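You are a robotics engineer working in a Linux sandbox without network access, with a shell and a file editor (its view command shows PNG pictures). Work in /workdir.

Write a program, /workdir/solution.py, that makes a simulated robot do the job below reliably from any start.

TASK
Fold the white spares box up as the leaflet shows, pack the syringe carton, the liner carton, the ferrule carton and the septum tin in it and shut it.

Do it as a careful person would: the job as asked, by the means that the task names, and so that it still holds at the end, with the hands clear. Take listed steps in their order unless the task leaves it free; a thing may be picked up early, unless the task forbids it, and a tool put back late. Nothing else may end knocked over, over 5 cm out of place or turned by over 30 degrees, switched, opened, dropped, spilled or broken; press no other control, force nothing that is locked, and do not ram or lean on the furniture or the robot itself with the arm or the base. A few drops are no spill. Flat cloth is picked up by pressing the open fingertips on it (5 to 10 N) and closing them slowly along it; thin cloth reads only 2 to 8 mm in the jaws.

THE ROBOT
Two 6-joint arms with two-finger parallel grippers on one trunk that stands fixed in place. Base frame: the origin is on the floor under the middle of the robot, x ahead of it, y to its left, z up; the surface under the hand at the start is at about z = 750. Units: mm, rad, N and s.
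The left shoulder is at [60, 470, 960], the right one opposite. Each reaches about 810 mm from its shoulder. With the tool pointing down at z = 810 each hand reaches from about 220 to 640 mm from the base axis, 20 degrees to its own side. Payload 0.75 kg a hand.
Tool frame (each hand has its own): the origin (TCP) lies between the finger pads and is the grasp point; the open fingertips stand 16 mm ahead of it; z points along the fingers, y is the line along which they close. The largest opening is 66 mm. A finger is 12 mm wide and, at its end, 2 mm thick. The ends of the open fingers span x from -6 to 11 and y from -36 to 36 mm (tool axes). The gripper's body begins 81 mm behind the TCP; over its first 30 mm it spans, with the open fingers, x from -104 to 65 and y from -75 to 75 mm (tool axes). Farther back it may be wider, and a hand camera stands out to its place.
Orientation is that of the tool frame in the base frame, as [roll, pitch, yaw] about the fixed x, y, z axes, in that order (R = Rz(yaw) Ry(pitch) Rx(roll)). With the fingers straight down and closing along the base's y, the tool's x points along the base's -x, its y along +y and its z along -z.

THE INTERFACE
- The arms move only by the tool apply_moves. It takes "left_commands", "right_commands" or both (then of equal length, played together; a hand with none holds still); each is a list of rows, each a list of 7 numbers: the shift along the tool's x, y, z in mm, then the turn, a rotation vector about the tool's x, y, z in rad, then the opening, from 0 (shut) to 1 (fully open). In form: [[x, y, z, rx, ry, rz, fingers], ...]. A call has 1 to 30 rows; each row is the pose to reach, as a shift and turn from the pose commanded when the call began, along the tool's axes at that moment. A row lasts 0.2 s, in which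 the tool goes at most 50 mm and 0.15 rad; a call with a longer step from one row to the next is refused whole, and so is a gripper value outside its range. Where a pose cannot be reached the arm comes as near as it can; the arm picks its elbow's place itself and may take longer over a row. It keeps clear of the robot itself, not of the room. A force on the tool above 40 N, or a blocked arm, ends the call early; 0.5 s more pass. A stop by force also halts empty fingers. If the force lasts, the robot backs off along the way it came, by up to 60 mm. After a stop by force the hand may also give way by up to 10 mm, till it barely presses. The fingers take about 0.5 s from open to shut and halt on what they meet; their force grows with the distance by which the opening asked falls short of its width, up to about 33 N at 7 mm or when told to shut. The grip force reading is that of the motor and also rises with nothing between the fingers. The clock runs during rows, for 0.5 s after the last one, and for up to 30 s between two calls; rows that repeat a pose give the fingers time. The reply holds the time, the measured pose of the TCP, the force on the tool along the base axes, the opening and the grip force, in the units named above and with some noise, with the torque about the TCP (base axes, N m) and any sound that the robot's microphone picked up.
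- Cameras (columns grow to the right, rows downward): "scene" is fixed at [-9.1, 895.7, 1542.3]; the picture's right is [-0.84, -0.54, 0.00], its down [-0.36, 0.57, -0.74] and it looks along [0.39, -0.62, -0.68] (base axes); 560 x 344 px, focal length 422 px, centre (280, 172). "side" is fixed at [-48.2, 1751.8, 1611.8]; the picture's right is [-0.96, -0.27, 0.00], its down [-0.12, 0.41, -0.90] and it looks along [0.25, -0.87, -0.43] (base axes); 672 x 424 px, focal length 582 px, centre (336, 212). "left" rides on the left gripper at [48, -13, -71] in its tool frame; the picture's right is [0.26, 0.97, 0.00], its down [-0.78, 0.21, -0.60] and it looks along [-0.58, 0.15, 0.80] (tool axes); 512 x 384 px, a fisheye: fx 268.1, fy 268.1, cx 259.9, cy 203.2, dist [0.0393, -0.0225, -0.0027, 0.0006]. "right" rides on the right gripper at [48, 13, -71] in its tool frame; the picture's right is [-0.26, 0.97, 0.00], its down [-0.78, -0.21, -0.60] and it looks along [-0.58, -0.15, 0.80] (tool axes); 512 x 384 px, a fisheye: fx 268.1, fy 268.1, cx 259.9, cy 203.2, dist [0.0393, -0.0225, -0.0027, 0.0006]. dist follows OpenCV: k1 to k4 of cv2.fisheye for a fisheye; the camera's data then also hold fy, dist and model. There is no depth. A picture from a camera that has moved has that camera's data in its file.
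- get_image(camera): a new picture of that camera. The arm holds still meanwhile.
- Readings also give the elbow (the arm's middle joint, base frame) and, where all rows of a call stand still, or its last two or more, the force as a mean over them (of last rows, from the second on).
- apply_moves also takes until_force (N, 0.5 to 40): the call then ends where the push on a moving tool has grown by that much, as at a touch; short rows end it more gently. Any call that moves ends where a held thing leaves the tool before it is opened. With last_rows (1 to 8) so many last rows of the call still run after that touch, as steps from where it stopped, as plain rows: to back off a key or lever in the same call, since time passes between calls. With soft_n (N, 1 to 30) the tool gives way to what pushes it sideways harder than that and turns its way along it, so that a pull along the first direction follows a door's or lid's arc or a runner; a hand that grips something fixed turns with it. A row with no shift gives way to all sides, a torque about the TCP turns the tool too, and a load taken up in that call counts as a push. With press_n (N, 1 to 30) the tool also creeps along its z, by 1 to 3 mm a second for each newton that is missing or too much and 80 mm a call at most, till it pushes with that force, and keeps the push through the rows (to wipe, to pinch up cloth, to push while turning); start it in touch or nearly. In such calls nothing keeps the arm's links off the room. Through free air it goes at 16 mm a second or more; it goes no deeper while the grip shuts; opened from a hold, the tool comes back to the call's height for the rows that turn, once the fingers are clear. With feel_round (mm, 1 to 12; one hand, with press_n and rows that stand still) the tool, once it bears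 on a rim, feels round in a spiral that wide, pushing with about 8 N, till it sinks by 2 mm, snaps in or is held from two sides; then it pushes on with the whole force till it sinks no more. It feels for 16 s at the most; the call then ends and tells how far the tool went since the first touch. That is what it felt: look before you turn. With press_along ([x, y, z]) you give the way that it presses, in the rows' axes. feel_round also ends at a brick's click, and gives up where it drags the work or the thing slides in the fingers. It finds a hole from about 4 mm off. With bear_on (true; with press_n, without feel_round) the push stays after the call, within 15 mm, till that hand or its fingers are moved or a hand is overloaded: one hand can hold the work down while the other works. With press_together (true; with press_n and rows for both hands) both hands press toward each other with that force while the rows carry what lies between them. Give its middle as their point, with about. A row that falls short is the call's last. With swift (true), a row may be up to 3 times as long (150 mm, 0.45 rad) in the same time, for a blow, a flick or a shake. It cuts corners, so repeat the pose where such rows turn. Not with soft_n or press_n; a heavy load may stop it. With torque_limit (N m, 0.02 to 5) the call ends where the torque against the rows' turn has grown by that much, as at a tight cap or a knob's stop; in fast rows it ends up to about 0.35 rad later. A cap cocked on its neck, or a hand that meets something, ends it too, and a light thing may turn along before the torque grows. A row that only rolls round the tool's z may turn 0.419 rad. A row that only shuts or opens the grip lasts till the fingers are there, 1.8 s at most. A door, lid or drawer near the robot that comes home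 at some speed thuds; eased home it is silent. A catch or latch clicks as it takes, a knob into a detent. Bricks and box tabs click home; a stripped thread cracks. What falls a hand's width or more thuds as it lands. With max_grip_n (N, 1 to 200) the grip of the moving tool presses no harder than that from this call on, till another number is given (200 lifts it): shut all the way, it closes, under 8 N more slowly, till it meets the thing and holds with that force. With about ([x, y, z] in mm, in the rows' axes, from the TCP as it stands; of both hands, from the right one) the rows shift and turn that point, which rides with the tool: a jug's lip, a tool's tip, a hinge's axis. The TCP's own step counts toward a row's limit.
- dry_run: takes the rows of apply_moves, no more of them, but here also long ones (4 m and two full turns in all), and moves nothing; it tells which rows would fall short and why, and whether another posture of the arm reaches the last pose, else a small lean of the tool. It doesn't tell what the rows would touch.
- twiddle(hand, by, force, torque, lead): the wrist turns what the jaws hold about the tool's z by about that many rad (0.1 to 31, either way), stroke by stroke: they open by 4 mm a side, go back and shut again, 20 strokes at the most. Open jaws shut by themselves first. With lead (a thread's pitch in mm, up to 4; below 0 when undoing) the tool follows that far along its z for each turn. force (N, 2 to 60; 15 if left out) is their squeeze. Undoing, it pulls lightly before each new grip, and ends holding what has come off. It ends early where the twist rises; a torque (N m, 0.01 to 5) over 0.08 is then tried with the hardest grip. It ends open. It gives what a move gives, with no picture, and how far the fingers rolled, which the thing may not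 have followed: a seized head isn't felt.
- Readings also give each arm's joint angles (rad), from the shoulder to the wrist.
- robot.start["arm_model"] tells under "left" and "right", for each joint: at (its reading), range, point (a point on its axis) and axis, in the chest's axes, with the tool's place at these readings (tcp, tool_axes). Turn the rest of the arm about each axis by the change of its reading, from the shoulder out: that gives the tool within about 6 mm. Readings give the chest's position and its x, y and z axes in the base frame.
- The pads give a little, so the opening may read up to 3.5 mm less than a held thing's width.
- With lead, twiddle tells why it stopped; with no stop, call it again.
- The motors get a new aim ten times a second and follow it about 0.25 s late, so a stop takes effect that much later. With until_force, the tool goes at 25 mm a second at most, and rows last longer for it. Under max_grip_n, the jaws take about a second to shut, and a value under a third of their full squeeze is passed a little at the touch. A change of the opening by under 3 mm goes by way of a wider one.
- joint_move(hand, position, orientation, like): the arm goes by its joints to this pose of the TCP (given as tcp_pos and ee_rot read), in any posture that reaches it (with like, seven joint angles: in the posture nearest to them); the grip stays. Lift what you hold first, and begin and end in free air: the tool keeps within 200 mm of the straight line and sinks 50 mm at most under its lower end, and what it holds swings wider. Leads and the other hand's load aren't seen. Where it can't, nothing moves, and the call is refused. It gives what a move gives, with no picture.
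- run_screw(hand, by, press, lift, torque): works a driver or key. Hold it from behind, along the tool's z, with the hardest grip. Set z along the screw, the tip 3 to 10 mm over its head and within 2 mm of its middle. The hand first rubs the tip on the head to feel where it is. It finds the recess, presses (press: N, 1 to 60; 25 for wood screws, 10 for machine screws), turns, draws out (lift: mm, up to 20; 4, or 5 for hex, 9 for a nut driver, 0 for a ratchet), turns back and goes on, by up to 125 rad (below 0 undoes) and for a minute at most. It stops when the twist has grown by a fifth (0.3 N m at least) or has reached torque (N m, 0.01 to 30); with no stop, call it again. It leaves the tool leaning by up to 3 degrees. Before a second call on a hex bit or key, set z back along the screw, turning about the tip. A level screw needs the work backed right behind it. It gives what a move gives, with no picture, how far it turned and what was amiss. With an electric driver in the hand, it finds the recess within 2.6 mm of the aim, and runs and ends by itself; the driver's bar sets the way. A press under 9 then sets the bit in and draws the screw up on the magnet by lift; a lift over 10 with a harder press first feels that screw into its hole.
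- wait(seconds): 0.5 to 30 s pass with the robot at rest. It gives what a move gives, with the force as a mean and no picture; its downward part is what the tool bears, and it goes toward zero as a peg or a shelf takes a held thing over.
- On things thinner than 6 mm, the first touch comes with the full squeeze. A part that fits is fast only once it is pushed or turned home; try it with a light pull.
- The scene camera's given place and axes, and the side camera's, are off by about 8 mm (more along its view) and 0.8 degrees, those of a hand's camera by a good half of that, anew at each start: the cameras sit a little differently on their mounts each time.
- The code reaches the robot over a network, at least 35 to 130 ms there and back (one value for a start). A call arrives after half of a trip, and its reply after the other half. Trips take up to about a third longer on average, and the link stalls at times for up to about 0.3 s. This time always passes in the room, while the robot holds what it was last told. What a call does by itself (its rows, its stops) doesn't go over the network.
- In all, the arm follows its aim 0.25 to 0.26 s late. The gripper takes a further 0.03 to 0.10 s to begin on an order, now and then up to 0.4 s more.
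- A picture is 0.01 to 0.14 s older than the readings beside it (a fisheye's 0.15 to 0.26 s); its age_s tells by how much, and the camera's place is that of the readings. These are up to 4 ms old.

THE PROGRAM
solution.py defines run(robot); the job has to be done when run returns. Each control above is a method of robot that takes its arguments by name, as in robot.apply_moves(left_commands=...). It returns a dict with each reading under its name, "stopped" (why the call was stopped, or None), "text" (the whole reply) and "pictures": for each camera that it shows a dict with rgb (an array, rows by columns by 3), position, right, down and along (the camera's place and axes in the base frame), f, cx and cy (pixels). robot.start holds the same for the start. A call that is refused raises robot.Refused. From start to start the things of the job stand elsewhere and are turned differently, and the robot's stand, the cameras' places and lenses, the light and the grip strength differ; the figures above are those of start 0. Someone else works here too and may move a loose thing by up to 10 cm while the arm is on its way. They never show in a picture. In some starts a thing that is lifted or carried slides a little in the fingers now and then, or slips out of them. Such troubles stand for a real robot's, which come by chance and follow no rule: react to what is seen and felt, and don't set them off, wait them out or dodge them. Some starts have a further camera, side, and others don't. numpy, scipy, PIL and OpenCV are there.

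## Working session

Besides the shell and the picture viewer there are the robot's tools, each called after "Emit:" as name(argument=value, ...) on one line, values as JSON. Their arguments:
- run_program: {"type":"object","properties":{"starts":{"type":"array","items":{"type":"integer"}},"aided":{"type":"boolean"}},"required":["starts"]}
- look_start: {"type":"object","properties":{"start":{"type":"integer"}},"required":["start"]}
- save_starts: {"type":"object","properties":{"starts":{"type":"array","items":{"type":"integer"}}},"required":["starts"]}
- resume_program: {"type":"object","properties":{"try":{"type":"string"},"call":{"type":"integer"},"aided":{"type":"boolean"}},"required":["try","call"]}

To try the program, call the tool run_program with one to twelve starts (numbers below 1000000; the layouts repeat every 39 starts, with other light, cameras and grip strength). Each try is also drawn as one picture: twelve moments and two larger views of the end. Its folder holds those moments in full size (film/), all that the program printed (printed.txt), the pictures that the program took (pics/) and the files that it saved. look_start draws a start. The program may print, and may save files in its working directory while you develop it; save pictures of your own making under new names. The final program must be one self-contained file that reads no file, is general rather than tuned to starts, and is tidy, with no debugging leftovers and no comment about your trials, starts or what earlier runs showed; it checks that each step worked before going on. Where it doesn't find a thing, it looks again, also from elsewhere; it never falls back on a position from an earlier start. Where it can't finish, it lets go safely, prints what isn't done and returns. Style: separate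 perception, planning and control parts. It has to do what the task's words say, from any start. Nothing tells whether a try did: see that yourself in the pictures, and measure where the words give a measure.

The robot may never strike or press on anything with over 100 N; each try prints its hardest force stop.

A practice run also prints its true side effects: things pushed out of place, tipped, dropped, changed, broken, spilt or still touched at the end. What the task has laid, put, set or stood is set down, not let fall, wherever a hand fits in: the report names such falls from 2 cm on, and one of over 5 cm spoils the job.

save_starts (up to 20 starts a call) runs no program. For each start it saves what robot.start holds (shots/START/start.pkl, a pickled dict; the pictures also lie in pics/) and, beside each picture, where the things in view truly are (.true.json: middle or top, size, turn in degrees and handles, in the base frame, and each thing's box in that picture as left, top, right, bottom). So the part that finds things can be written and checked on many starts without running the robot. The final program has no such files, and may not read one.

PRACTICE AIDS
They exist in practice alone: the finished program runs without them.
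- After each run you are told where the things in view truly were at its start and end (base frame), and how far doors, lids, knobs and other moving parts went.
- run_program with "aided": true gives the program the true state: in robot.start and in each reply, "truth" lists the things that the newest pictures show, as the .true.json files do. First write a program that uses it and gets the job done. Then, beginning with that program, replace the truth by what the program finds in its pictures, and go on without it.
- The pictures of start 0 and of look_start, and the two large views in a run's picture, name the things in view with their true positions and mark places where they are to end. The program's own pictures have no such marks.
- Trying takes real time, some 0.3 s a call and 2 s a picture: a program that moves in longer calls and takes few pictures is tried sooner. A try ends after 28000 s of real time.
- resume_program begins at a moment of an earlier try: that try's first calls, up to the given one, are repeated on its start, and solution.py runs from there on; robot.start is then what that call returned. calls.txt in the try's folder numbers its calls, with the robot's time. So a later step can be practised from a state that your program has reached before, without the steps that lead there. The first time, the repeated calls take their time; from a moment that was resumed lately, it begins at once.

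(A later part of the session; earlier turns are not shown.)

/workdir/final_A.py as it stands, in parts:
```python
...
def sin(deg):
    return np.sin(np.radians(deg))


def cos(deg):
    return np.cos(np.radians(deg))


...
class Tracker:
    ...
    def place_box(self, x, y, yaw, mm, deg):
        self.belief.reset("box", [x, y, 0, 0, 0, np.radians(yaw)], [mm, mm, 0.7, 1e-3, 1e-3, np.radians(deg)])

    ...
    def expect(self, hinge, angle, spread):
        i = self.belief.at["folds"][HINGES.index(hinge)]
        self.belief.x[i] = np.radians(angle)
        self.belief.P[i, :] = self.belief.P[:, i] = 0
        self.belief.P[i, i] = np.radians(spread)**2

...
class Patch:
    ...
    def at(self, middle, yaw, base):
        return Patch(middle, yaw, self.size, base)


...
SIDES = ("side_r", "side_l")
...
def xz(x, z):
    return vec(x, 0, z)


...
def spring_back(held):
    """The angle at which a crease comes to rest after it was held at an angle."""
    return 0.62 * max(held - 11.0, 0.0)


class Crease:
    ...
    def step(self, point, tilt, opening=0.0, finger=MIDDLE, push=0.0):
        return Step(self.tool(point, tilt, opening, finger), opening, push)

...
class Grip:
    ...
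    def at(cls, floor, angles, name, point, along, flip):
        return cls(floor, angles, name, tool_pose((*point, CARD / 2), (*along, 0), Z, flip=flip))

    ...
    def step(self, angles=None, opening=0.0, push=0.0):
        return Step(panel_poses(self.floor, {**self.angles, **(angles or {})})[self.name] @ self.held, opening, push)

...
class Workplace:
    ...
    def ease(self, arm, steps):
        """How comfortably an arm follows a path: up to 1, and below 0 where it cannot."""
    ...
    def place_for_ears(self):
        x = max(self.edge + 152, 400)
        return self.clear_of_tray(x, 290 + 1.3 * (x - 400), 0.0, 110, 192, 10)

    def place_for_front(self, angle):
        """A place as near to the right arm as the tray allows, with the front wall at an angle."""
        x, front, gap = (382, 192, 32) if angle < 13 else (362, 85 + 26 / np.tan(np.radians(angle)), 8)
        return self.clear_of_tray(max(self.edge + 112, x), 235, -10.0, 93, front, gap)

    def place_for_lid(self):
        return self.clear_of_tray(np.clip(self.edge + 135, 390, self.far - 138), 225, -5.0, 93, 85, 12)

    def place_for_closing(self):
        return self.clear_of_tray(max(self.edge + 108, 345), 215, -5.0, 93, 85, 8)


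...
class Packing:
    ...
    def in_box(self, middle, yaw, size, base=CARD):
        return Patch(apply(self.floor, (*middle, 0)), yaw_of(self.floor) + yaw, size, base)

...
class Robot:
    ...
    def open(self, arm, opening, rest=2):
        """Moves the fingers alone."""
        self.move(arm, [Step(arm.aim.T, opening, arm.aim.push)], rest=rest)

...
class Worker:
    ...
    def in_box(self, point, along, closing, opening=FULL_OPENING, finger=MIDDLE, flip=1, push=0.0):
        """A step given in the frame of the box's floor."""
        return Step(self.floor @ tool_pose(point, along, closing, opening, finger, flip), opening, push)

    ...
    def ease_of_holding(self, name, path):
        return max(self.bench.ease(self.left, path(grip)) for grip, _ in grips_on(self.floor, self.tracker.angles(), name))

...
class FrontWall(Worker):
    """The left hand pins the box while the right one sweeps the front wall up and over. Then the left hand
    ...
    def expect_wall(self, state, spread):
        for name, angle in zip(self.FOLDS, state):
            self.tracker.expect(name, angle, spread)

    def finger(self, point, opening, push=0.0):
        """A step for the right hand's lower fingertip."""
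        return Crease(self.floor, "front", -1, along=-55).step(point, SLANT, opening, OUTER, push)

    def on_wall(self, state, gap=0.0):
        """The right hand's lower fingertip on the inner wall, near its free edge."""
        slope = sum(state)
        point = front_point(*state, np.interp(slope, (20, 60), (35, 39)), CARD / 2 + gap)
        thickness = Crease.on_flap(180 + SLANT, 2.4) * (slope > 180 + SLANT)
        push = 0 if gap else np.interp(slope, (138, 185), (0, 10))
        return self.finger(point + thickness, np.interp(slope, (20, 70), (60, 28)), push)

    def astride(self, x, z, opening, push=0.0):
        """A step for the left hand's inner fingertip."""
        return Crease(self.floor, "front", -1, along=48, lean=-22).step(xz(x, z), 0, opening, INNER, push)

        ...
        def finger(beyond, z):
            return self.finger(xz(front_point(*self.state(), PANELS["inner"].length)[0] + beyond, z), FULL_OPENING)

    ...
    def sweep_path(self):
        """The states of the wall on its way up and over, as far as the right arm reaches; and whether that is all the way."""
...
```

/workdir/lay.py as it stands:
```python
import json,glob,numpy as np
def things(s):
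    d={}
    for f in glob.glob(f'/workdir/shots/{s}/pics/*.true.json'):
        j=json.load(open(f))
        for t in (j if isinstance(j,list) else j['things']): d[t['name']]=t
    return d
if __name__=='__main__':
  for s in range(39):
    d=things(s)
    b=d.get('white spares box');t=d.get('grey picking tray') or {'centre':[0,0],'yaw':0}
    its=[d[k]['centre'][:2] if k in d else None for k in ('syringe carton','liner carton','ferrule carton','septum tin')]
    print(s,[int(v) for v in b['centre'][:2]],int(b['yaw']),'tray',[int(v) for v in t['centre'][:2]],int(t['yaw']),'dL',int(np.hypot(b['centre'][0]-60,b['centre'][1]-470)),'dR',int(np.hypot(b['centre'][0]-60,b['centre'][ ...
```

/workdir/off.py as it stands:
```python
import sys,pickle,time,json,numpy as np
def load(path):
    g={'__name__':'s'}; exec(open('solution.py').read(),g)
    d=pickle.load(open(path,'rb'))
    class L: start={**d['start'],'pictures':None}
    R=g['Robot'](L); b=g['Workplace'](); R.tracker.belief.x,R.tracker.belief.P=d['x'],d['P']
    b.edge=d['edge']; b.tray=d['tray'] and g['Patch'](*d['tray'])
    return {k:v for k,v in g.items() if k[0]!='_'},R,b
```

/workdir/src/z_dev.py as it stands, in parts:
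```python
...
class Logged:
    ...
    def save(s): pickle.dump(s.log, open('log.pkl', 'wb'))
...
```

```bash
cd /workdir && cat > tr1.py <<'E'
import glob,pickle,numpy as np,sys
from off import load
seen={}
for f in sorted(glob.glob('runs/*/state_tray.pkl')):
    s=int(f.split('start')[-1].split('/')[0].split('_')[0]); seen[s%39]=f
for lay,f in sorted(seen.items()):
    try: g,R,b=load(f)
    except Exception as e: print(lay,'ERR',e); continue
    globals().update(g); F=FrontWall(R,b); t0=b.tray; row=f"{lay:2d} {f[5:17]} edge {b.edge:.0f} tray {t0.middle} {t0.yaw:.0f}"
    def ev():
        p=b.place_for_front(0); R.tracker.place_box(*p,1,1)
        e=[b.ease(R.right,[F.on_wall(np.array(s))]) for s in F.RISING+F.BENDING]; n=next((k for k,v in enumerate(e) if v<=0.02),11)
        out=f" | flat y{p[1]:.0f} n{n}"
        if n<11:
            a=spring_back((F.RISING+F.BENDING)[min(max(n,1),5)-1][0]); a=max(a,13.1)
            p=b.place_for_front(a); R.tracker.place_box(*p,1,1)
            e=[b.ease(R.right,[F.on_wall(np.array(s))]) for s in F.RISING+F.BENDING]
            out+=f" a{a:.0f} ({p[0]:.0f},{p[1]:.0f}) e{min(e[2:]):.2f}"
        return out,n
    o,n=ev(); row+=o
    if n<5 or lay in (36,16):
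        for d in (25,40):
            ax=[np.array([cos(t0.yaw+k),sin(t0.yaw+k)]) for k in (0,90,180,270)]; u=min(ax,key=lambda v:v[1])
            b.tray=t0.at(t0.middle+d*u,t0.yaw,0); row+=f"\n      shift {d} {u.round(2)}"+ev()[0]
    print(row)
print('missing',[k for k in range(39) if k not in seen])
E
python3 tr1.py
```

```text
 0 089_start234 edge 180 tray [ 392. -132.] 148 | flat y237 n11
 1 096_start313 edge 277 tray [ 456. -152.] 82 | flat y235 n11
 2 096_start314 edge 273 tray [448. -96.] 6 | flat y237 n11
 3 079_start3/s edge 180 tray [ 336. -124.] 4 | flat y235 n11
 4 094_start316 edge 223 tray [ 392. -100.] 58 | flat y289 n6 a37 (362,235) e0.61
 6 089_start240 edge 180 tray [384. -40.] 140 | flat y339 n4 a27 (362,261) e-0.02
      shift 25 [-0.64 -0.77] | flat y317 n5 a37 (362,235) e0.61
      shift 40 [-0.64 -0.77] | flat y303 n6 a37 (362,235) e0.61
 7 094_start319 edge 180 tray [420. -44.] 10 | flat y295 n6 a37 (362,235) e0.60
 9 096_start321 edge 221 tray [ 412. -224.] 168 | flat y235 n11
11 095_start323 edge 226 tray [ 428. -108.] 150 | flat y265 n7 a37 (362,235) e0.61
12 089_start246 edge 180 tray [ 368. -176.] 154 | flat y235 n11
13 094_start325 edge 221 tray [ 400. -208.] 110 | flat y235 n11
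14 096_start326 edge 180 tray [ 380. -252.] 62 | flat y235 n11
16 095_start328 edge 180 tray [344.   4.] 168 | flat y327 n5 a37 (362,235) e0.61
      shift 25 [-0.21 -0.98] | flat y301 n6 a37 (362,235) e0.61
      shift 40 [-0.21 -0.98] | flat y285 n6 a37 (362,235) e0.61
17 078_start17/ edge 264 tray [ 488. -120.] 64 | flat y279 n7 a37 (376,235) e0.49
18 089_start252 edge 180 tray [ 396. -124.] 140 | flat y257 n8 a37 (362,235) e0.60
19 094_start331 edge 224 tray [464.  12.] 72 | flat y399 n0 a13 (362,383) e-2.00
      shift 25 [-0.31 -0.95] | flat y373 n2 a13 (362,357) e-2.00
      shift 40 [-0.31 -0.95] | flat y359 n3 a18 (362,311) e-2.00
21 089_start255 edge 274 tray [ 460. -184.] 4 | flat y235 n11
22 094_start334 edge 180 tray [ 408. -136.] 100 | flat y241 n11
24 089_start258 edge 180 tray [ 424. -260.] 104 | flat y235 n11
27 096_start339 edge 227 tray [ 460. -116.] 64 | flat y279 n7 a37 (362,235) e0.61
29 095_start341 edge 275 tray [ 492. -216.] 156 | flat y235 n11
31 094_start343 edge 227 tray [448. -76.] 48 | flat y311 n5 a37 (362,235) e0.61
32 089_start266 edge 275 tray [500. -88.] 174 | flat y251 n8 a37 (387,235) e0.39
33 094_start345 edge 221 tray [ 392. -124.] 86 | flat y241 n11
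34 089_start268 edge 180 tray [ 368. -264.] 100 | flat y235 n11
36 096_start348 edge 279 tray [488. -48.] 134 | flat y345 n4 a27 (391,265) e-2.00
      shift 25 [ 0.69 -0.72] | flat y311 n5 a37 (391,235) e0.36
      shift 40 [ 0.69 -0.72] | flat y289 n6 a37 (391,235) e0.36
37 095_start349 edge 272 tray [ 524. -116.] 178 | flat y235 n11
missing [5, 8, 10, 15, 20, 23, 25, 26, 28, 30, 35, 38]
```

```bash
cd /workdir && cat > tr2.py <<'E'
import glob,pickle,numpy as np,sys
from off import load
for f in ('runs/094_start331/state_tray.pkl','runs/096_start348/state_tray.pkl','runs/089_start240/state_tray.pkl'):
    g,R,b=load(f); globals().update(g); F=FrontWall(R,b); t0=b.tray
    def ev():
        a=0; out=''
        for _ in range(5):
            p=b.place_for_front(a); R.tracker.place_box(*p,1,1); F.expect_wall((a,a/8,a/8),1)
            st,al=F.sweep_path(); out+=f" | a{a:.0f} ({p[0]:.0f},{p[1]:.0f}) to {st[-1][0] if st else None}"
            if a==0: out+=f" slip {b.ease(R.right,[F.finger(xz(95,4),66)]):.2f}"
            if al or not st: break
            a=spring_back(st[-1][0])
        return out+(' OK' if al else ' FAIL')
    print(f,ev())
    ax=[np.array([cos(t0.yaw+k),sin(t0.yaw+k)]) for k in (0,90,180,270)]; u=min(ax,key=lambda v:v[1])
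    for v in (u,np.array([0,-1.]),np.array([.3,-.95])):
      for d in (30,36,42):
        b.tray=t0.at(t0.middle+d*v,t0.yaw,0); print('   ',d,v.round(2),ev())
    b.tray=t0
    print('ears',b.place_for_ears(),'lid',b.place_for_lid(),'closing',b.place_for_closing())
    b.tray=t0.at(t0.middle+40*u,t0.yaw,0)
    print('ears',b.place_for_ears(),'lid',b.place_for_lid(),'closing',b.place_for_closing())
E
python3 tr2.py; grep -n "BENCH\|Trying\|Trouble\|TROUBLE\|DONE\|STATE" runs/096_start348/more.txt runs/089_start240/more.txt | cut -c1-200
python3 - <<'E'
from lay import things
d=things(19)
for k,t in d.items():
    if 'box' not in k: print(k,[round(v) for v in t.get('centre',t.get('top'))],t.get('size'),t.get('yaw'))
E
```

```text
runs/094_start331/state_tray.pkl  | a0 (382,399) to None slip -2.00 FAIL
    30 [-0.31 -0.95]  | a0 (382,369) to 40.0 slip 0.21 | a18 (362,321) to 70.0 | a37 (362,275) to 70.0 | a37 (362,275) to 70.0 | a37 (362,275) to 70.0 FAIL
    36 [-0.31 -0.95]  | a0 (382,363) to 40.0 slip 0.33 | a18 (362,315) to 70.0 | a37 (362,269) to 70.0 | a37 (362,269) to 70.0 | a37 (362,269) to 70.0 FAIL
    42 [-0.31 -0.95]  | a0 (382,357) to 40.0 slip 0.43 | a18 (362,309) to 70.0 | a37 (362,263) to 70.0 | a37 (362,263) to 70.0 | a37 (362,263) to 70.0 FAIL
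    30 [ 0. -1.]  | a0 (382,369) to 40.0 slip 0.21 | a18 (362,321) to 70.0 | a37 (362,275) to 70.0 | a37 (362,275) to 70.0 | a37 (362,275) to 70.0 FAIL
    36 [ 0. -1.]  | a0 (382,363) to 40.0 slip 0.33 | a18 (362,315) to 70.0 | a37 (362,269) to 70.0 | a37 (362,269) to 70.0 | a37 (362,269) to 70.0 FAIL
    42 [ 0. -1.]  | a0 (382,357) to 40.0 slip 0.43 | a18 (362,309) to 70.0 | a37 (362,263) to 70.0 | a37 (362,263) to 70.0 | a37 (362,263) to 70.0 FAIL
    30 [ 0.3  -0.95]  | a0 (382,373) to 25.0 slip 0.12 | a9 (382,373) to 25.0 | a9 (382,373) to 25.0 | a9 (382,373) to 25.0 | a9 (382,373) to 25.0 FAIL
    36 [ 0.3  -0.95]  | a0 (382,367) to 40.0 slip 0.25 | a18 (362,319) to 70.0 | a37 (362,273) to 70.0 | a37 (362,273) to 70.0 | a37 (362,273) to 70.0 FAIL
    42 [ 0.3  -0.95]  | a0 (382,361) to 40.0 slip 0.36 | a18 (362,313) to 70.0 | a37 (362,267) to 70.0 | a37 (362,267) to 70.0 | a37 (362,267) to 70.0 FAIL
ears (400, 368.0, 0.0) lid (np.float64(390.0), 265.0, -5.0) closing (345, 265.0, -5.0)
ears (400, 330.0, 0.0) lid (np.float64(390.0), 227.0, -5.0) closing (345, 227.0, -5.0)
runs/096_start348/state_tray.pkl  | a0 (391,345) to 55.0 slip 0.58 | a27 (391,265) to 70.0 | a37 (391,253) to 70.0 | a37 (391,253) to 70.0 | a37 (391,253) to 70.0 FAIL
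    30 [ 0.69 -0.72]  | a0 (391,303) to 70.0 slip 0.92 | a37 (391,235) to 88.0 OK
    36 [ 0.69 -0.72]  | a0 (391,295) to 70.0 slip 0.90 | a37 (391,235) to 88.0 OK
    42 [ 0.69 -0.72]  | a0 (391,287) to 70.0 slip 0.88 | a37 (391,235) to 88.0 OK
    30 [ 0. -1.]  | a0 (391,315) to 70.0 slip 0.97 | a37 (391,235) to 88.0 OK
    36 [ 0. -1.]  | a0 (391,309) to 70.0 slip 0.94 | a37 (391,235) to 88.0 OK
    42 [ 0. -1.]  | a0 (391,303) to 70.0 slip 0.92 | a37 (391,235) to 88.0 OK
    30 [ 0.3  -0.95]  | a0 (391,309) to 70.0 slip 0.94 | a37 (391,235) to 88.0 OK
    36 [ 0.3  -0.95]  | a0 (391,301) to 70.0 slip 0.92 | a37 (391,235) to 88.0 OK
    42 [ 0.3  -0.95]  | a0 (391,293) to 70.0 slip 0.89 | a37 (391,235) to 88.0 OK
ears (430.5096952430484, 329.6626038159629, 0.0) lid (np.float64(413.5096952430484), 225, -5.0) closing (386.5096952430484, 215, -5.0)
ears (430.5096952430484, 329.6626038159629, 0.0) lid (np.float64(413.5096952430484), 225, -5.0) closing (386.5096952430484, 215, -5.0)
runs/089_start240/state_tray.pkl  | a0 (382,339) to 55.0 slip 0.72 | a27 (362,261) to 70.0 | a37 (362,245) to 88.0 OK
    30 [-0.64 -0.77]  | a0 (382,311) to 70.0 slip 0.91 | a37 (362,235) to 88.0 OK
    36 [-0.64 -0.77]  | a0 (382,307) to 70.0 slip 0.89 | a37 (362,235) to 88.0 OK
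    42 [-0.64 -0.77]  | a0 (382,301) to 70.0 slip 0.87 | a37 (362,235) to 88.0 OK
    30 [ 0. -1.]  | a0 (382,309) to 70.0 slip 0.90 | a37 (362,235) to 88.0 OK
    36 [ 0. -1.]  | a0 (382,303) to 70.0 slip 0.88 | a37 (362,235) to 88.0 OK
    42 [ 0. -1.]  | a0 (382,297) to 70.0 slip 0.86 | a37 (362,235) to 88.0 OK
    30 [ 0.3  -0.95]  | a0 (382,311) to 70.0 slip 0.91 | a37 (362,235) to 88.0 OK
    36 [ 0.3  -0.95]  | a0 (382,307) to 70.0 slip 0.89 | a37 (362,235) to 88.0 OK
    42 [ 0.3  -0.95]  | a0 (382,301) to 70.0 slip 0.87 | a37 (362,235) to 88.0 OK
ears (400, 320.0, 0.0) lid (np.float64(390.0), 225, -5.0) closing (345, 215, -5.0)
ears (400, 290.0, 0.0) lid (np.float64(390.0), 225, -5.0) closing (345, 215, -5.0)
runs/096_start348/more.txt:1:STATE cameras call 0 0s cpu 1 real 0
runs/096_start348/more.txt:14:STATE blank call 12 28s cpu 7 real 45
runs/096_start348/more.txt:16:STATE edge call 14 31s cpu 7 real 49
runs/096_start348/more.txt:20:STATE tray call 19 43s cpu 7 real 65
runs/096_start348/more.txt:21:BENCH edge 279 tray [488. -48.] 134.0 ([481.0, -57.0, 756.0], 42.0)
runs/096_start348/more.txt:57:Trying again to fold a side up: stopped in row 2 (left hand): the force on the tool passed its limit at 40 N (the readings are from after the stop); the commanded pose is
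runs/096_start348/more.txt:245:STATE ears call 241 452s cpu 55 real 714
runs/096_start348/more.txt:365:Trouble in front: could not lock the front wall
runs/096_start348/more.txt:438:STATE front call 432 817s cpu 85 real 1285
runs/096_start348/more.txt:439:DONE
runs/089_start240/more.txt:1:STATE cameras call 0 0s cpu 1 real 0
runs/089_start240/more.txt:14:STATE blank call 12 26s cpu 7 real 38
runs/089_start240/more.txt:16:STATE edge call 14 29s cpu 7 real 41
runs/089_start240/more.txt:20:STATE tray call 19 42s cpu 8 real 57
runs/089_start240/more.txt:21:BENCH edge 180 tray [384. -40.] 140.0 ([385.0, -44.0, 756.0], 50.0)
runs/089_start240/more.txt:48:TROUBLE could not move the box
syringe carton [496, 98, 764] [135.0, 30.0, 20.0] -15.0
liner carton [463, 24, 763] [92.0, 36.0, 18.0] -20.0
ferrule carton [408, -46, 763] [50.0, 36.0, 18.0] -13.0
septum tin [491, -72, 764] [44.0, 44.0, 20.0] -17.0
grey picking tray [470, 14, 756] [190.0, 260.0, 12.0] -17.0
headspace cap [655, 36, 821] [21.0, 22.0, 11.0] -90.0
```

```bash
cd /workdir && ls runs/094_start331/pics | head -40; python3 - <<'E'
from PIL import Image
import glob
fs=[f for f in sorted(glob.glob('/workdir/runs/094_start331/pics/*_left.png')) if 15<=int(f.split('/')[-1][:3])<=21]
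print(fs)
M=Image.new('RGB',(1024+560,384*2))
for i,f in enumerate(fs[:4]): M.paste(Image.open(f),(512*(i%2),384*(i//2)))
M.paste(Image.open('/workdir/runs/094_start331/pics/000_scene.png'),(1024,0))
M.save('/tmp/l19.png')
E
```

```text
000_left.json
000_left.png
000_right.json
000_right.png
000_scene.json
000_scene.png
000_side.json
000_side.png
003_left.json
003_left.png
006_left.json
006_left.png
008_left.json
008_left.png
012_left.json
012_left.png
015_left.json
015_left.png
017_left.json
017_left.png
021_left.json
021_left.png
024_left.json
024_left.png
027_left.json
027_left.png
046_left.json
046_left.png
065_left.json
065_left.png
084_left.json
084_left.png
087_left.json
087_left.png
089_left.json
089_left.png
097_left.json
097_left.png
112_left.json
112_left.png
['/workdir/runs/094_start331/pics/015_left.png', '/workdir/runs/094_start331/pics/017_left.png', '/workdir/runs/094_start331/pics/021_left.png']
```

View /tmp/l19.png

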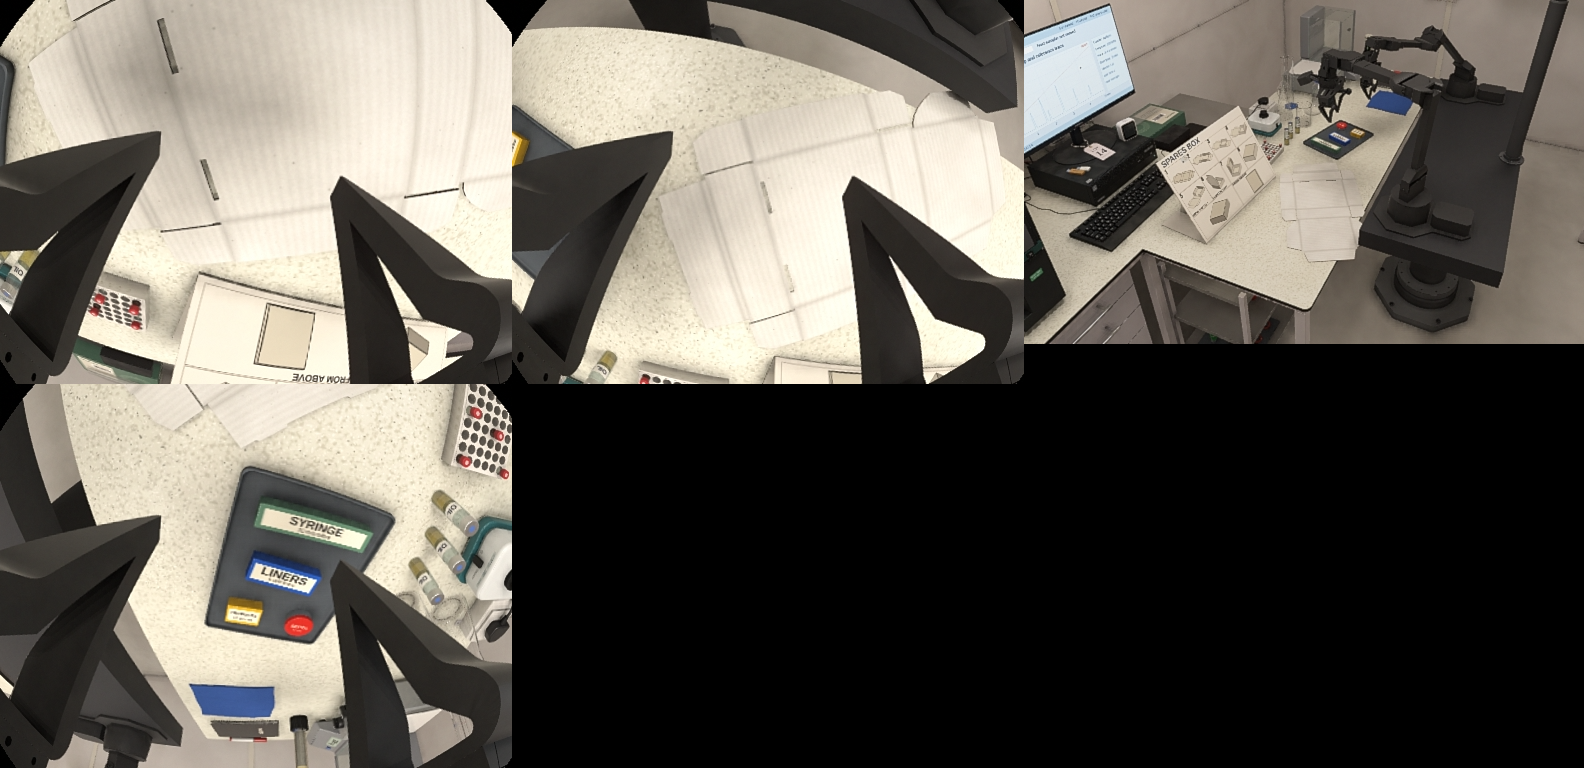

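```bash
cd /workdir && cat > tr3.py <<'E'
import glob,pickle,numpy as np,sys
from off import load
for f in ('runs/094_start331/state_tray.pkl','runs/096_start348/state_tray.pkl'):
    g,R,b=load(f); globals().update(g); F=FrontWall(R,b); t0=b.tray
    print(f,b.edge)
    for yaw in (-10,-15):
      for x in (338,350,362,376,391):
        row=f"yaw {yaw} x {x}"
        for y in (235,245,250,255,260,265,270):
            R.tracker.place_box(x,y,yaw,1,1)
            e=min(b.ease(R.right,[F.on_wall(np.array(s))]) for s in F.RISING[3:]+F.BENDING)
            e2=min(b.ease(R.right,[s]) for s in (F.finger(xz(-26,66),28),F.finger(xz(-26,80),28),F.finger(xz(-26,48),28)))
            l=min(b.ease(R.left,[F.astride(-41,80,56),F.astride(-6.5,18,6)]),b.ease(R.left,[F.in_box((-25,12,3),(0,-0.42,-1),Y,20)]))
            for n in ('side_l','side_r'): R.tracker.expect(n,88,1)
            s=max(F.ease_of_holding(n,lambda gr:[gr.step()]) for n in SIDES)
            row+=f" | {y} {e:5.2f} {e2:5.2f} L{l:4.1f} s{s:4.1f}"
        print(row)
E
python3 tr3.py; sed -n 245,440p runs/096_start348/more.txt | grep "SEE\|Trouble\|Trying\|raise_partly\|sweep" | cut -c1-170
```

```text
runs/094_start331/state_tray.pkl 224.08697568531153
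yaw -10 x 338 | 235  0.30  0.08 L 1.0 s 1.0 | 245  0.30  0.08 L 1.0 s 1.0 | 250  0.30  0.08 L 1.0 s 1.0 | 255  0.30  0.08 L 1.0 s 1.0 | 260  0.26  0.08 L 1.0 s 1.0 | 265  0.13  0.08 L 1.0 s 1.0 | 270 -0.04  0.08 L 1.0 s 1.0
yaw -10 x 350 | 235  0.69  0.88 L 1.0 s 1.0 | 245  0.50  0.84 L 1.0 s 1.0 | 250  0.40  0.76 L 1.0 s 1.0 | 255  0.28  0.68 L 1.0 s 1.0 | 260  0.15  0.59 L 1.0 s 1.0 | 265 -0.02  0.49 L 1.0 s 1.0 | 270 -0.25  0.38 L 1.0 s 1.0
yaw -10 x 362 | 235  0.60  0.92 L 1.0 s 1.0 | 245  0.40  0.76 L 1.0 s 1.0 | 250  0.29  0.68 L 1.0 s 1.0 | 255  0.16  0.59 L 1.0 s 1.0 | 260  0.00  0.50 L 1.0 s 1.0 | 265 -0.23  0.39 L 1.0 s 1.0 | 270 -2.00  0.28 L 1.0 s 1.0
yaw -10 x 376 | 235  0.49  0.83 L 1.0 s 1.0 | 245  0.27  0.66 L 1.0 s 1.0 | 250  0.14  0.57 L 1.0 s 1.0 | 255 -0.03  0.48 L 1.0 s 1.0 | 260 -0.26  0.37 L 1.0 s 1.0 | 265 -2.00  0.26 L 1.0 s 1.0 | 270 -2.00  0.13 L 1.0 s 1.0
yaw -10 x 391 | 235  0.35  0.72 L 0.9 s 1.0 | 245  0.09  0.54 L 1.0 s 1.0 | 250 -0.09  0.44 L 1.0 s 1.0 | 255 -0.37  0.34 L 1.0 s 1.0 | 260 -2.00  0.22 L 1.0 s 1.0 | 265 -2.00  0.09 L 1.0 s 1.0 | 270 -2.00 -0.08 L 1.0 s 1.0
yaw -15 x 338 | 235 -0.04 -0.20 L 1.0 s 1.0 | 245 -0.04 -0.20 L 1.0 s 1.0 | 250 -0.04 -0.20 L 1.0 s 1.0 | 255 -0.04 -0.20 L 1.0 s 1.0 | 260 -0.04 -0.20 L 1.0 s 1.0 | 265 -0.04 -0.20 L 1.0 s 1.0 | 270 -0.19 -0.20 L 1.0 s 1.0
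yaw -15 x 350 | 235  0.40  0.07 L 1.0 s 1.0 | 245  0.40  0.07 L 1.0 s 1.0 | 250  0.34  0.07 L 1.0 s 1.0 | 255  0.21  0.07 L 1.0 s 1.0 | 260  0.07  0.07 L 1.0 s 1.0 | 265 -0.13  0.07 L 1.0 s 1.0 | 270 -2.00  0.07 L 1.0 s 1.0
yaw -15 x 362 | 235  0.56  0.87 L 1.0 s 1.0 | 245  0.35  0.73 L 1.0 s 1.0 | 250  0.23  0.65 L 1.0 s 1.0 | 255  0.09  0.55 L 1.0 s 1.0 | 260 -0.10  0.45 L 1.0 s 1.0 | 265 -2.00  0.35 L 1.0 s 1.0 | 270 -2.00  0.22 L 1.0 s 1.0
yaw -15 x 376 | 235  0.45  0.81 L 1.0 s 1.0 | 245  0.22  0.64 L 1.0 s 1.0 | 250  0.08  0.55 L 1.0 s 1.0 | 255 -0.11  0.45 L 1.0 s 1.0 | 260 -2.00  0.34 L 1.0 s 1.0 | 265 -2.00  0.22 L 1.0 s 1.0 | 270 -2.00  0.08 L 1.0 s 1.0
yaw -15 x 391 | 235  0.32  0.70 L 1.0 s 1.0 | 245  0.05  0.52 L 1.0 s 1.0 | 250 -0.16  0.42 L 1.0 s 1.0 | 255 -2.00  0.31 L 1.0 s 1.0 | 260 -2.00  0.19 L 1.0 s 1.0 | 265 -2.00  0.05 L 1.0 s 1.0 | 270 -2.00 -0.12 L 1.0 s 1.0
runs/096_start348/state_tray.pkl 278.5096952430484
yaw -10 x 338 | 235  0.30  0.08 L 1.0 s 1.0 | 245  0.30  0.08 L 1.0 s 1.0 | 250  0.30  0.08 L 1.0 s 1.0 | 255  0.30  0.08 L 1.0 s 1.0 | 260  0.27  0.08 L 1.0 s 1.0 | 265  0.13  0.08 L 1.0 s 1.0 | 270 -0.04  0.08 L 1.0 s 1.0
yaw -10 x 350 | 235  0.69  0.88 L 1.0 s 1.0 | 245  0.51  0.84 L 1.0 s 1.0 | 250  0.40  0.76 L 1.0 s 1.0 | 255  0.29  0.68 L 1.0 s 1.0 | 260  0.15  0.59 L 1.0 s 1.0 | 265 -0.01  0.49 L 1.0 s 1.0 | 270 -0.24  0.39 L 1.0 s 1.0
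yaw -10 x 362 | 235  0.61  0.92 L 1.0 s 1.0 | 245  0.41  0.77 L 1.0 s 1.0 | 250  0.29  0.68 L 1.0 s 1.0 | 255  0.17  0.60 L 1.0 s 1.0 | 260  0.01  0.50 L 1.0 s 1.0 | 265 -0.21  0.40 L 1.0 s 1.0 | 270 -2.00  0.28 L 1.0 s 1.0
yaw -10 x 376 | 235  0.49  0.83 L 1.0 s 1.0 | 245  0.27  0.67 L 1.0 s 1.0 | 250  0.14  0.58 L 1.0 s 1.0 | 255 -0.02  0.48 L 1.0 s 1.0 | 260 -0.25  0.38 L 1.0 s 1.0 | 265 -2.00  0.27 L 1.0 s 1.0 | 270 -2.00  0.14 L 1.0 s 1.0
yaw -10 x 391 | 235  0.35  0.72 L 0.9 s 1.0 | 245  0.10  0.55 L 1.0 s 1.0 | 250 -0.08  0.45 L 1.0 s 1.0 | 255 -0.35  0.34 L 1.0 s 1.0 | 260 -2.00  0.23 L 1.0 s 1.0 | 265 -2.00  0.09 L 1.0 s 1.0 | 270 -2.00 -0.07 L 1.0 s 1.0
yaw -15 x 338 | 235 -0.04 -0.20 L 1.0 s 1.0 | 245 -0.04 -0.20 L 1.0 s 1.0 | 250 -0.04 -0.20 L 1.0 s 1.0 | 255 -0.04 -0.20 L 1.0 s 1.0 | 260 -0.04 -0.20 L 1.0 s 1.0 | 265 -0.04 -0.20 L 1.0 s 1.0 | 270 -0.18 -0.20 L 1.0 s 1.0
yaw -15 x 350 | 235  0.40  0.07 L 1.0 s 1.0 | 245  0.40  0.07 L 1.0 s 1.0 | 250  0.34  0.07 L 1.0 s 1.0 | 255  0.22  0.07 L 1.0 s 1.0 | 260  0.07  0.07 L 1.0 s 1.0 | 265 -0.12  0.07 L 1.0 s 1.0 | 270 -2.00  0.07 L 1.0 s 1.0
yaw -15 x 362 | 235  0.57  0.87 L 1.0 s 1.0 | 245  0.36  0.74 L 1.0 s 1.0 | 250  0.24  0.65 L 1.0 s 1.0 | 255  0.10  0.56 L 1.0 s 1.0 | 260 -0.09  0.46 L 1.0 s 1.0 | 265 -0.38  0.35 L 1.0 s 1.0 | 270 -2.00  0.23 L 1.0 s 1.0
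yaw -15 x 376 | 235  0.46  0.81 L 1.0 s 1.0 | 245  0.23  0.64 L 1.0 s 1.0 | 250  0.09  0.55 L 1.0 s 1.0 | 255 -0.10  0.45 L 1.0 s 1.0 | 260 -2.00  0.34 L 1.0 s 1.0 | 265 -2.00  0.22 L 1.0 s 1.0 | 270 -2.00  0.09 L 1.0 s 1.0
yaw -15 x 391 | 235  0.32  0.71 L 1.0 s 1.0 | 245  0.05  0.53 L 1.0 s 1.0 | 250 -0.14  0.43 L 1.0 s 1.0 | 255 -2.00  0.32 L 1.0 s 1.0 | 260 -2.00  0.20 L 1.0 s 1.0 | 265 -2.00  0.06 L 1.0 s 1.0 | 270 -2.00 -0.11 L 1.0 s 1.0
243 SEE look<take l ok 26 0.96 0.2s at 425,354,y4 d(3,8,y1)
250 SEE look<slide l ok 29 0.85 0.2s at 390,344,y-10 d(4,7,y1)
253 SEE look<slip_under r ok 18 0.81 0.3s at 389,342,y-10 d(3,5,y1)
256 SEE look<take l ok 16 0.84 0.2s at 389,342,y-10 d(3,5,y1)
267 501s raise_partly<roll_over L(-25,12.4,5.6 w18.6 g0 F20) R(-54,-123.8,91.6 w29.2 g1 F2) | 389,338,0,y-11 sl=82 f=51 t=9 i=7 lf=81 
268 504s wait<raise_partly L(-25,12.5,5.6 w18.6 g0 F20) R(-54,-123.4,92.0 w29.1 g1 F1) | 389,338,0,y-11 f=52 t=8 
269 506s raise_partly<roll_over L(-25,12.5,5.5 w18.5 g0 F20) R(-58,-152.6,56.2 w50.3 g0 F-8) | 389,338,0,y-11 f=26 t=1 i=1 
270 507s raise_partly<roll_over L(-25,12.4,5.6 w18.5 g0 F21) R(-56,-188.8,89.0 w50.3 g0 F-6) | 389,338,0,y-11 
273 SEE look<see l ok 21 0.84 0.9s at 389,345,y-10 d(3,6,y1) f25/25
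275 SEE look<see r ok 27 0.88 0.8s at 389,345,y-10 d(3,6,y1) f25/25
279 SEE look<take l ok 27 0.94 0.2s at 388,345,y-10 d(2,6,y1)
286 SEE look<slide l ok 29 0.88 0.2s at 391,269,y-10 d(5,5,y1)
288 SEE look<see l ok 21 0.80 4.5s at 390,270,y-10 d(4,6,y1) f-15/25?!!
290 SEE look<see r ok 25 0.88 4.3s at 390,270,y-10 d(4,6,y1) f25/25
296 567s raise_partly<roll_over L(-24,12.0,6.3 w18.6 g0 F22) R(-53,-99.6,103.8 w28.5 g1 F2) | 387,262,0,y-11 sl=80 sr=82 f=71 t=5 i=4 lf=85 rf=86 
297 571s wait<raise_partly L(-23,12.2,6.4 w18.6 g0 F22) R(-53,-99.2,103.9 w28.5 g0 F2) | 387,262,0,y-11 f=72 
298 572s raise_partly<roll_over L(-23,12.2,6.4 w18.6 g0 F22) R(-56,-141.1,82.5 w38.4 g0 F-8) | 387,262,0,y-11 f=43 t=2 i=2 
299 573s raise_partly<roll_over L(-23,12.2,6.4 w18.6 g0 F22) R(-54,-176.8,117.1 w38.6 g0 F-7) | 387,262,0,y-11 f=37 t=1 i=1 
302 SEE look<see l ok 24 0.85 0.8s at 389,270,y-10 d(4,7,y1) f37/37 lf80/85!!
304 SEE look<see r ok 28 0.97 0.8s at 388,270,y-10 d(3,7,y1) f37/37 lf81/85!!
310 592s raise_partly<roll_over L(-26,12.1,6.4 w18.0 g0 F21) R(-55,-99.0,103.2 w27.6 g0 F2) | 386,262,0,y-11 f=73 t=4 i=3 lf=86 
311 596s wait<raise_partly L(-26,12.0,6.4 w18.1 g0 F22) | 386,262,0,y-11 
312 598s raise_partly<roll_over L(-26,12.0,6.4 w18.1 g0 F23) R(-56,-125.4,99.2 w29.3 g0 F-5) | 386,262,0,y-11 f=58 t=3 
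313 598s raise_partly<roll_over L(-25,11.9,6.7 w18.1 g0 F22) R(-54,-159.4,134.9 w28.9 g0 F-6) | 386,262,0,y-11 f=40 t=1 i=1 
316 SEE look<see l ok 23 0.82 0.7s at 387,270,y-11 d(4,6,y0) f37/39
318 SEE look<see r ok 23 0.97 0.8s at 386,271,y-11 d(3,7,y0) f39/39
324 617s raise_partly<roll_over L(-25,11.9,6.7 w18.6 g0 F25) R(-53,-98.7,103.6 w27.8 g1 F1) | 384,263,0,y-11 f=73 t=4 i=3 
325 621s wait<raise_partly L(-25,11.9,6.6 w18.6 g0 F25) R(-53,-98.3,103.7 w27.8 g1 F2) | 384,263,0,y-11 f=74 
326 622s raise_partly<roll_over L(-25,11.8,6.6 w18.6 g0 F24) R(-55,-126.3,95.4 w29.0 g0 F-8) | 384,263,0,y-11 f=56 t=3 i=2 
327 623s raise_partly<roll_over L(-25,11.7,6.6 w18.6 g0 F25) R(-54,-160.8,130.8 w28.7 g0 F-6) | 384,263,0,y-11 f=40 t=1 i=1 
330 SEE look<see l ok 24 0.83 1.0s at 385,271,y-11 d(4,7,y0) f37/40
332 SEE look<see r ok 25 0.89 1.0s at 384,271,y-11 d(3,7,y0) f40/40
338 643s raise_partly<roll_over L(-25,11.6,6.8 w19.2 g0 F24) R(-54,-99.1,104.9 w28.4 g1 F2) | 382,264,0,y-11 f=73 t=4 i=3 
339 646s wait<raise_partly L(-25,11.6,6.8 w18.9 g0 F23) | 382,264,0,y-11 
340 648s raise_partly<roll_over L(-25,11.6,6.8 w19.2 g0 F23) R(-54,-125.6,96.9 w29.5 g0 F-6) | 382,264,0,y-11 f=57 t=3 i=2 
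341 649s raise_partly<roll_over L(-25,11.6,6.8 w19.0 g0 F23) R(-54,-161.1,132.5 w29.1 g0 F-5) | 382,264,0,y-11 f=40 t=1 i=1 
344 SEE look<see l ok 24 0.81 0.9s at 383,271,y-11 d(4,6,y0) f38/40
346 SEE look<see r ok 26 0.90 1.0s at 384,271,y-11 d(5,6,y-0) f40/40
352 669s raise_partly<roll_over L(-23,11.9,6.9 w18.7 g0 F22) R(-54,-99.4,104.5 w28.8 g0 F2) | 380,264,0,y-11 f=73 t=3 i=3 
353 672s wait<raise_partly L(-23,11.9,6.8 w18.7 g0 F24) R(-54,-98.8,104.7 w28.8 g1 F2) | 380,264,0,y-11 
354 674s raise_partly<roll_over L(-23,11.7,6.8 w18.7 g0 F24) R(-55,-124.6,96.9 w28.7 g0 F-7) | 380,264,0,y-11 f=58 i=2 
355 675s raise_partly<roll_over L(-23,11.7,6.8 w18.5 g0 F22) R(-56,-159.7,132.0 w28.4 g0 F-4) | 380,264,0,y-11 f=40 t=1 i=1 
358 SEE look<see l ok 25 0.84 1.0s at 381,272,y-11 d(4,7,y1) f38/40
360 SEE look<see r ok 29 0.94 1.0s at 381,272,y-11 d(4,7,y1) f40/40
Trouble in front: could not lock the front wall
370 SEE look<take l ok 24 0.95 0.3s at 380,271,y-11 d(3,6,y1)
377 SEE look<slide l ok 31 0.90 0.3s at 391,347,y-10 d(3,6,y0)
380 SEE look<take l ok 28 0.96 0.2s at 391,347,y-10 d(3,6,y0)
387 SEE look<slide l ok 30 0.91 0.3s at 392,248,y-10 d(4,6,y-0)
389 SEE look<see l ok 21 0.90 0.9s at 391,248,y-10 d(3,6,y-0) f37/39?
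391 SEE look<see r ok 28 0.92 1.1s at 391,248,y-10 d(3,6,y0) f40/39
397 755s sweep<roll_over L(-25,11.6,5.7 w18.9 g0 F20) R(-52,-24.1,74.5 w27.1 g0 F17) | 389,241,0,y-10 sr=80 f=95 t=47 i=33 lf=118 rf=128 
398 756s insist<sweep L(-25,11.6,5.7 w19.0 g0 F22) R(-53,-24.4,73.8 w26.8 g0 F16) | 389,241,0,y-10 f=94 t=48 i=34 rf=124 
399 757s insist<sweep L(-25,11.7,5.7 w19.0 g0 F21) R(-52,-23.7,72.2 w26.2 g0 F17) | 389,241,0,y-10 sl=81 i=35 lf=119 rf=123 
400 758s sweep<roll_over L(-25,11.6,5.7 w18.2 g0 F23) R(-52,-27.0,68.3 w24.5 g0 F12) | 389,241,0,y-10 sl=83 sr=83 f=92 t=50 i=41 lf=118 rf=122 
401 760s sweep<roll_over L(-25,11.4,5.8 w18.2 g0 F20) R(-53,-30.2,68.7 w24.5 g0 F12) | 389,241,0,y-10 f=90 i=43 lf=115 rf=120 
402 761s sweep<roll_over L(-25,11.3,5.8 w18.2 g0 F20) R(-52,-32.8,68.8 w24.6 g0 F11) | 389,241,0,y-10 f=88 i=46 lf=111 rf=116 
403 762s sweep<roll_over L(-25,11.3,5.8 w18.2 g0 F21) R(-52,-36.1,69.0 w24.6 g0 F13) | 389,241,0,y-10 f=84 i=49 lf=107 rf=112 
430 SEE look<see l ok 29 0.89 1.4s at 390,243,y-7 d(4,7,y1) f91/90 t79/81 i97/98
432 SEE look<see r ok 29 0.93 1.3s at 389,242,y-7 d(3,6,y1) f88/90 t85/81!! i97/98
```

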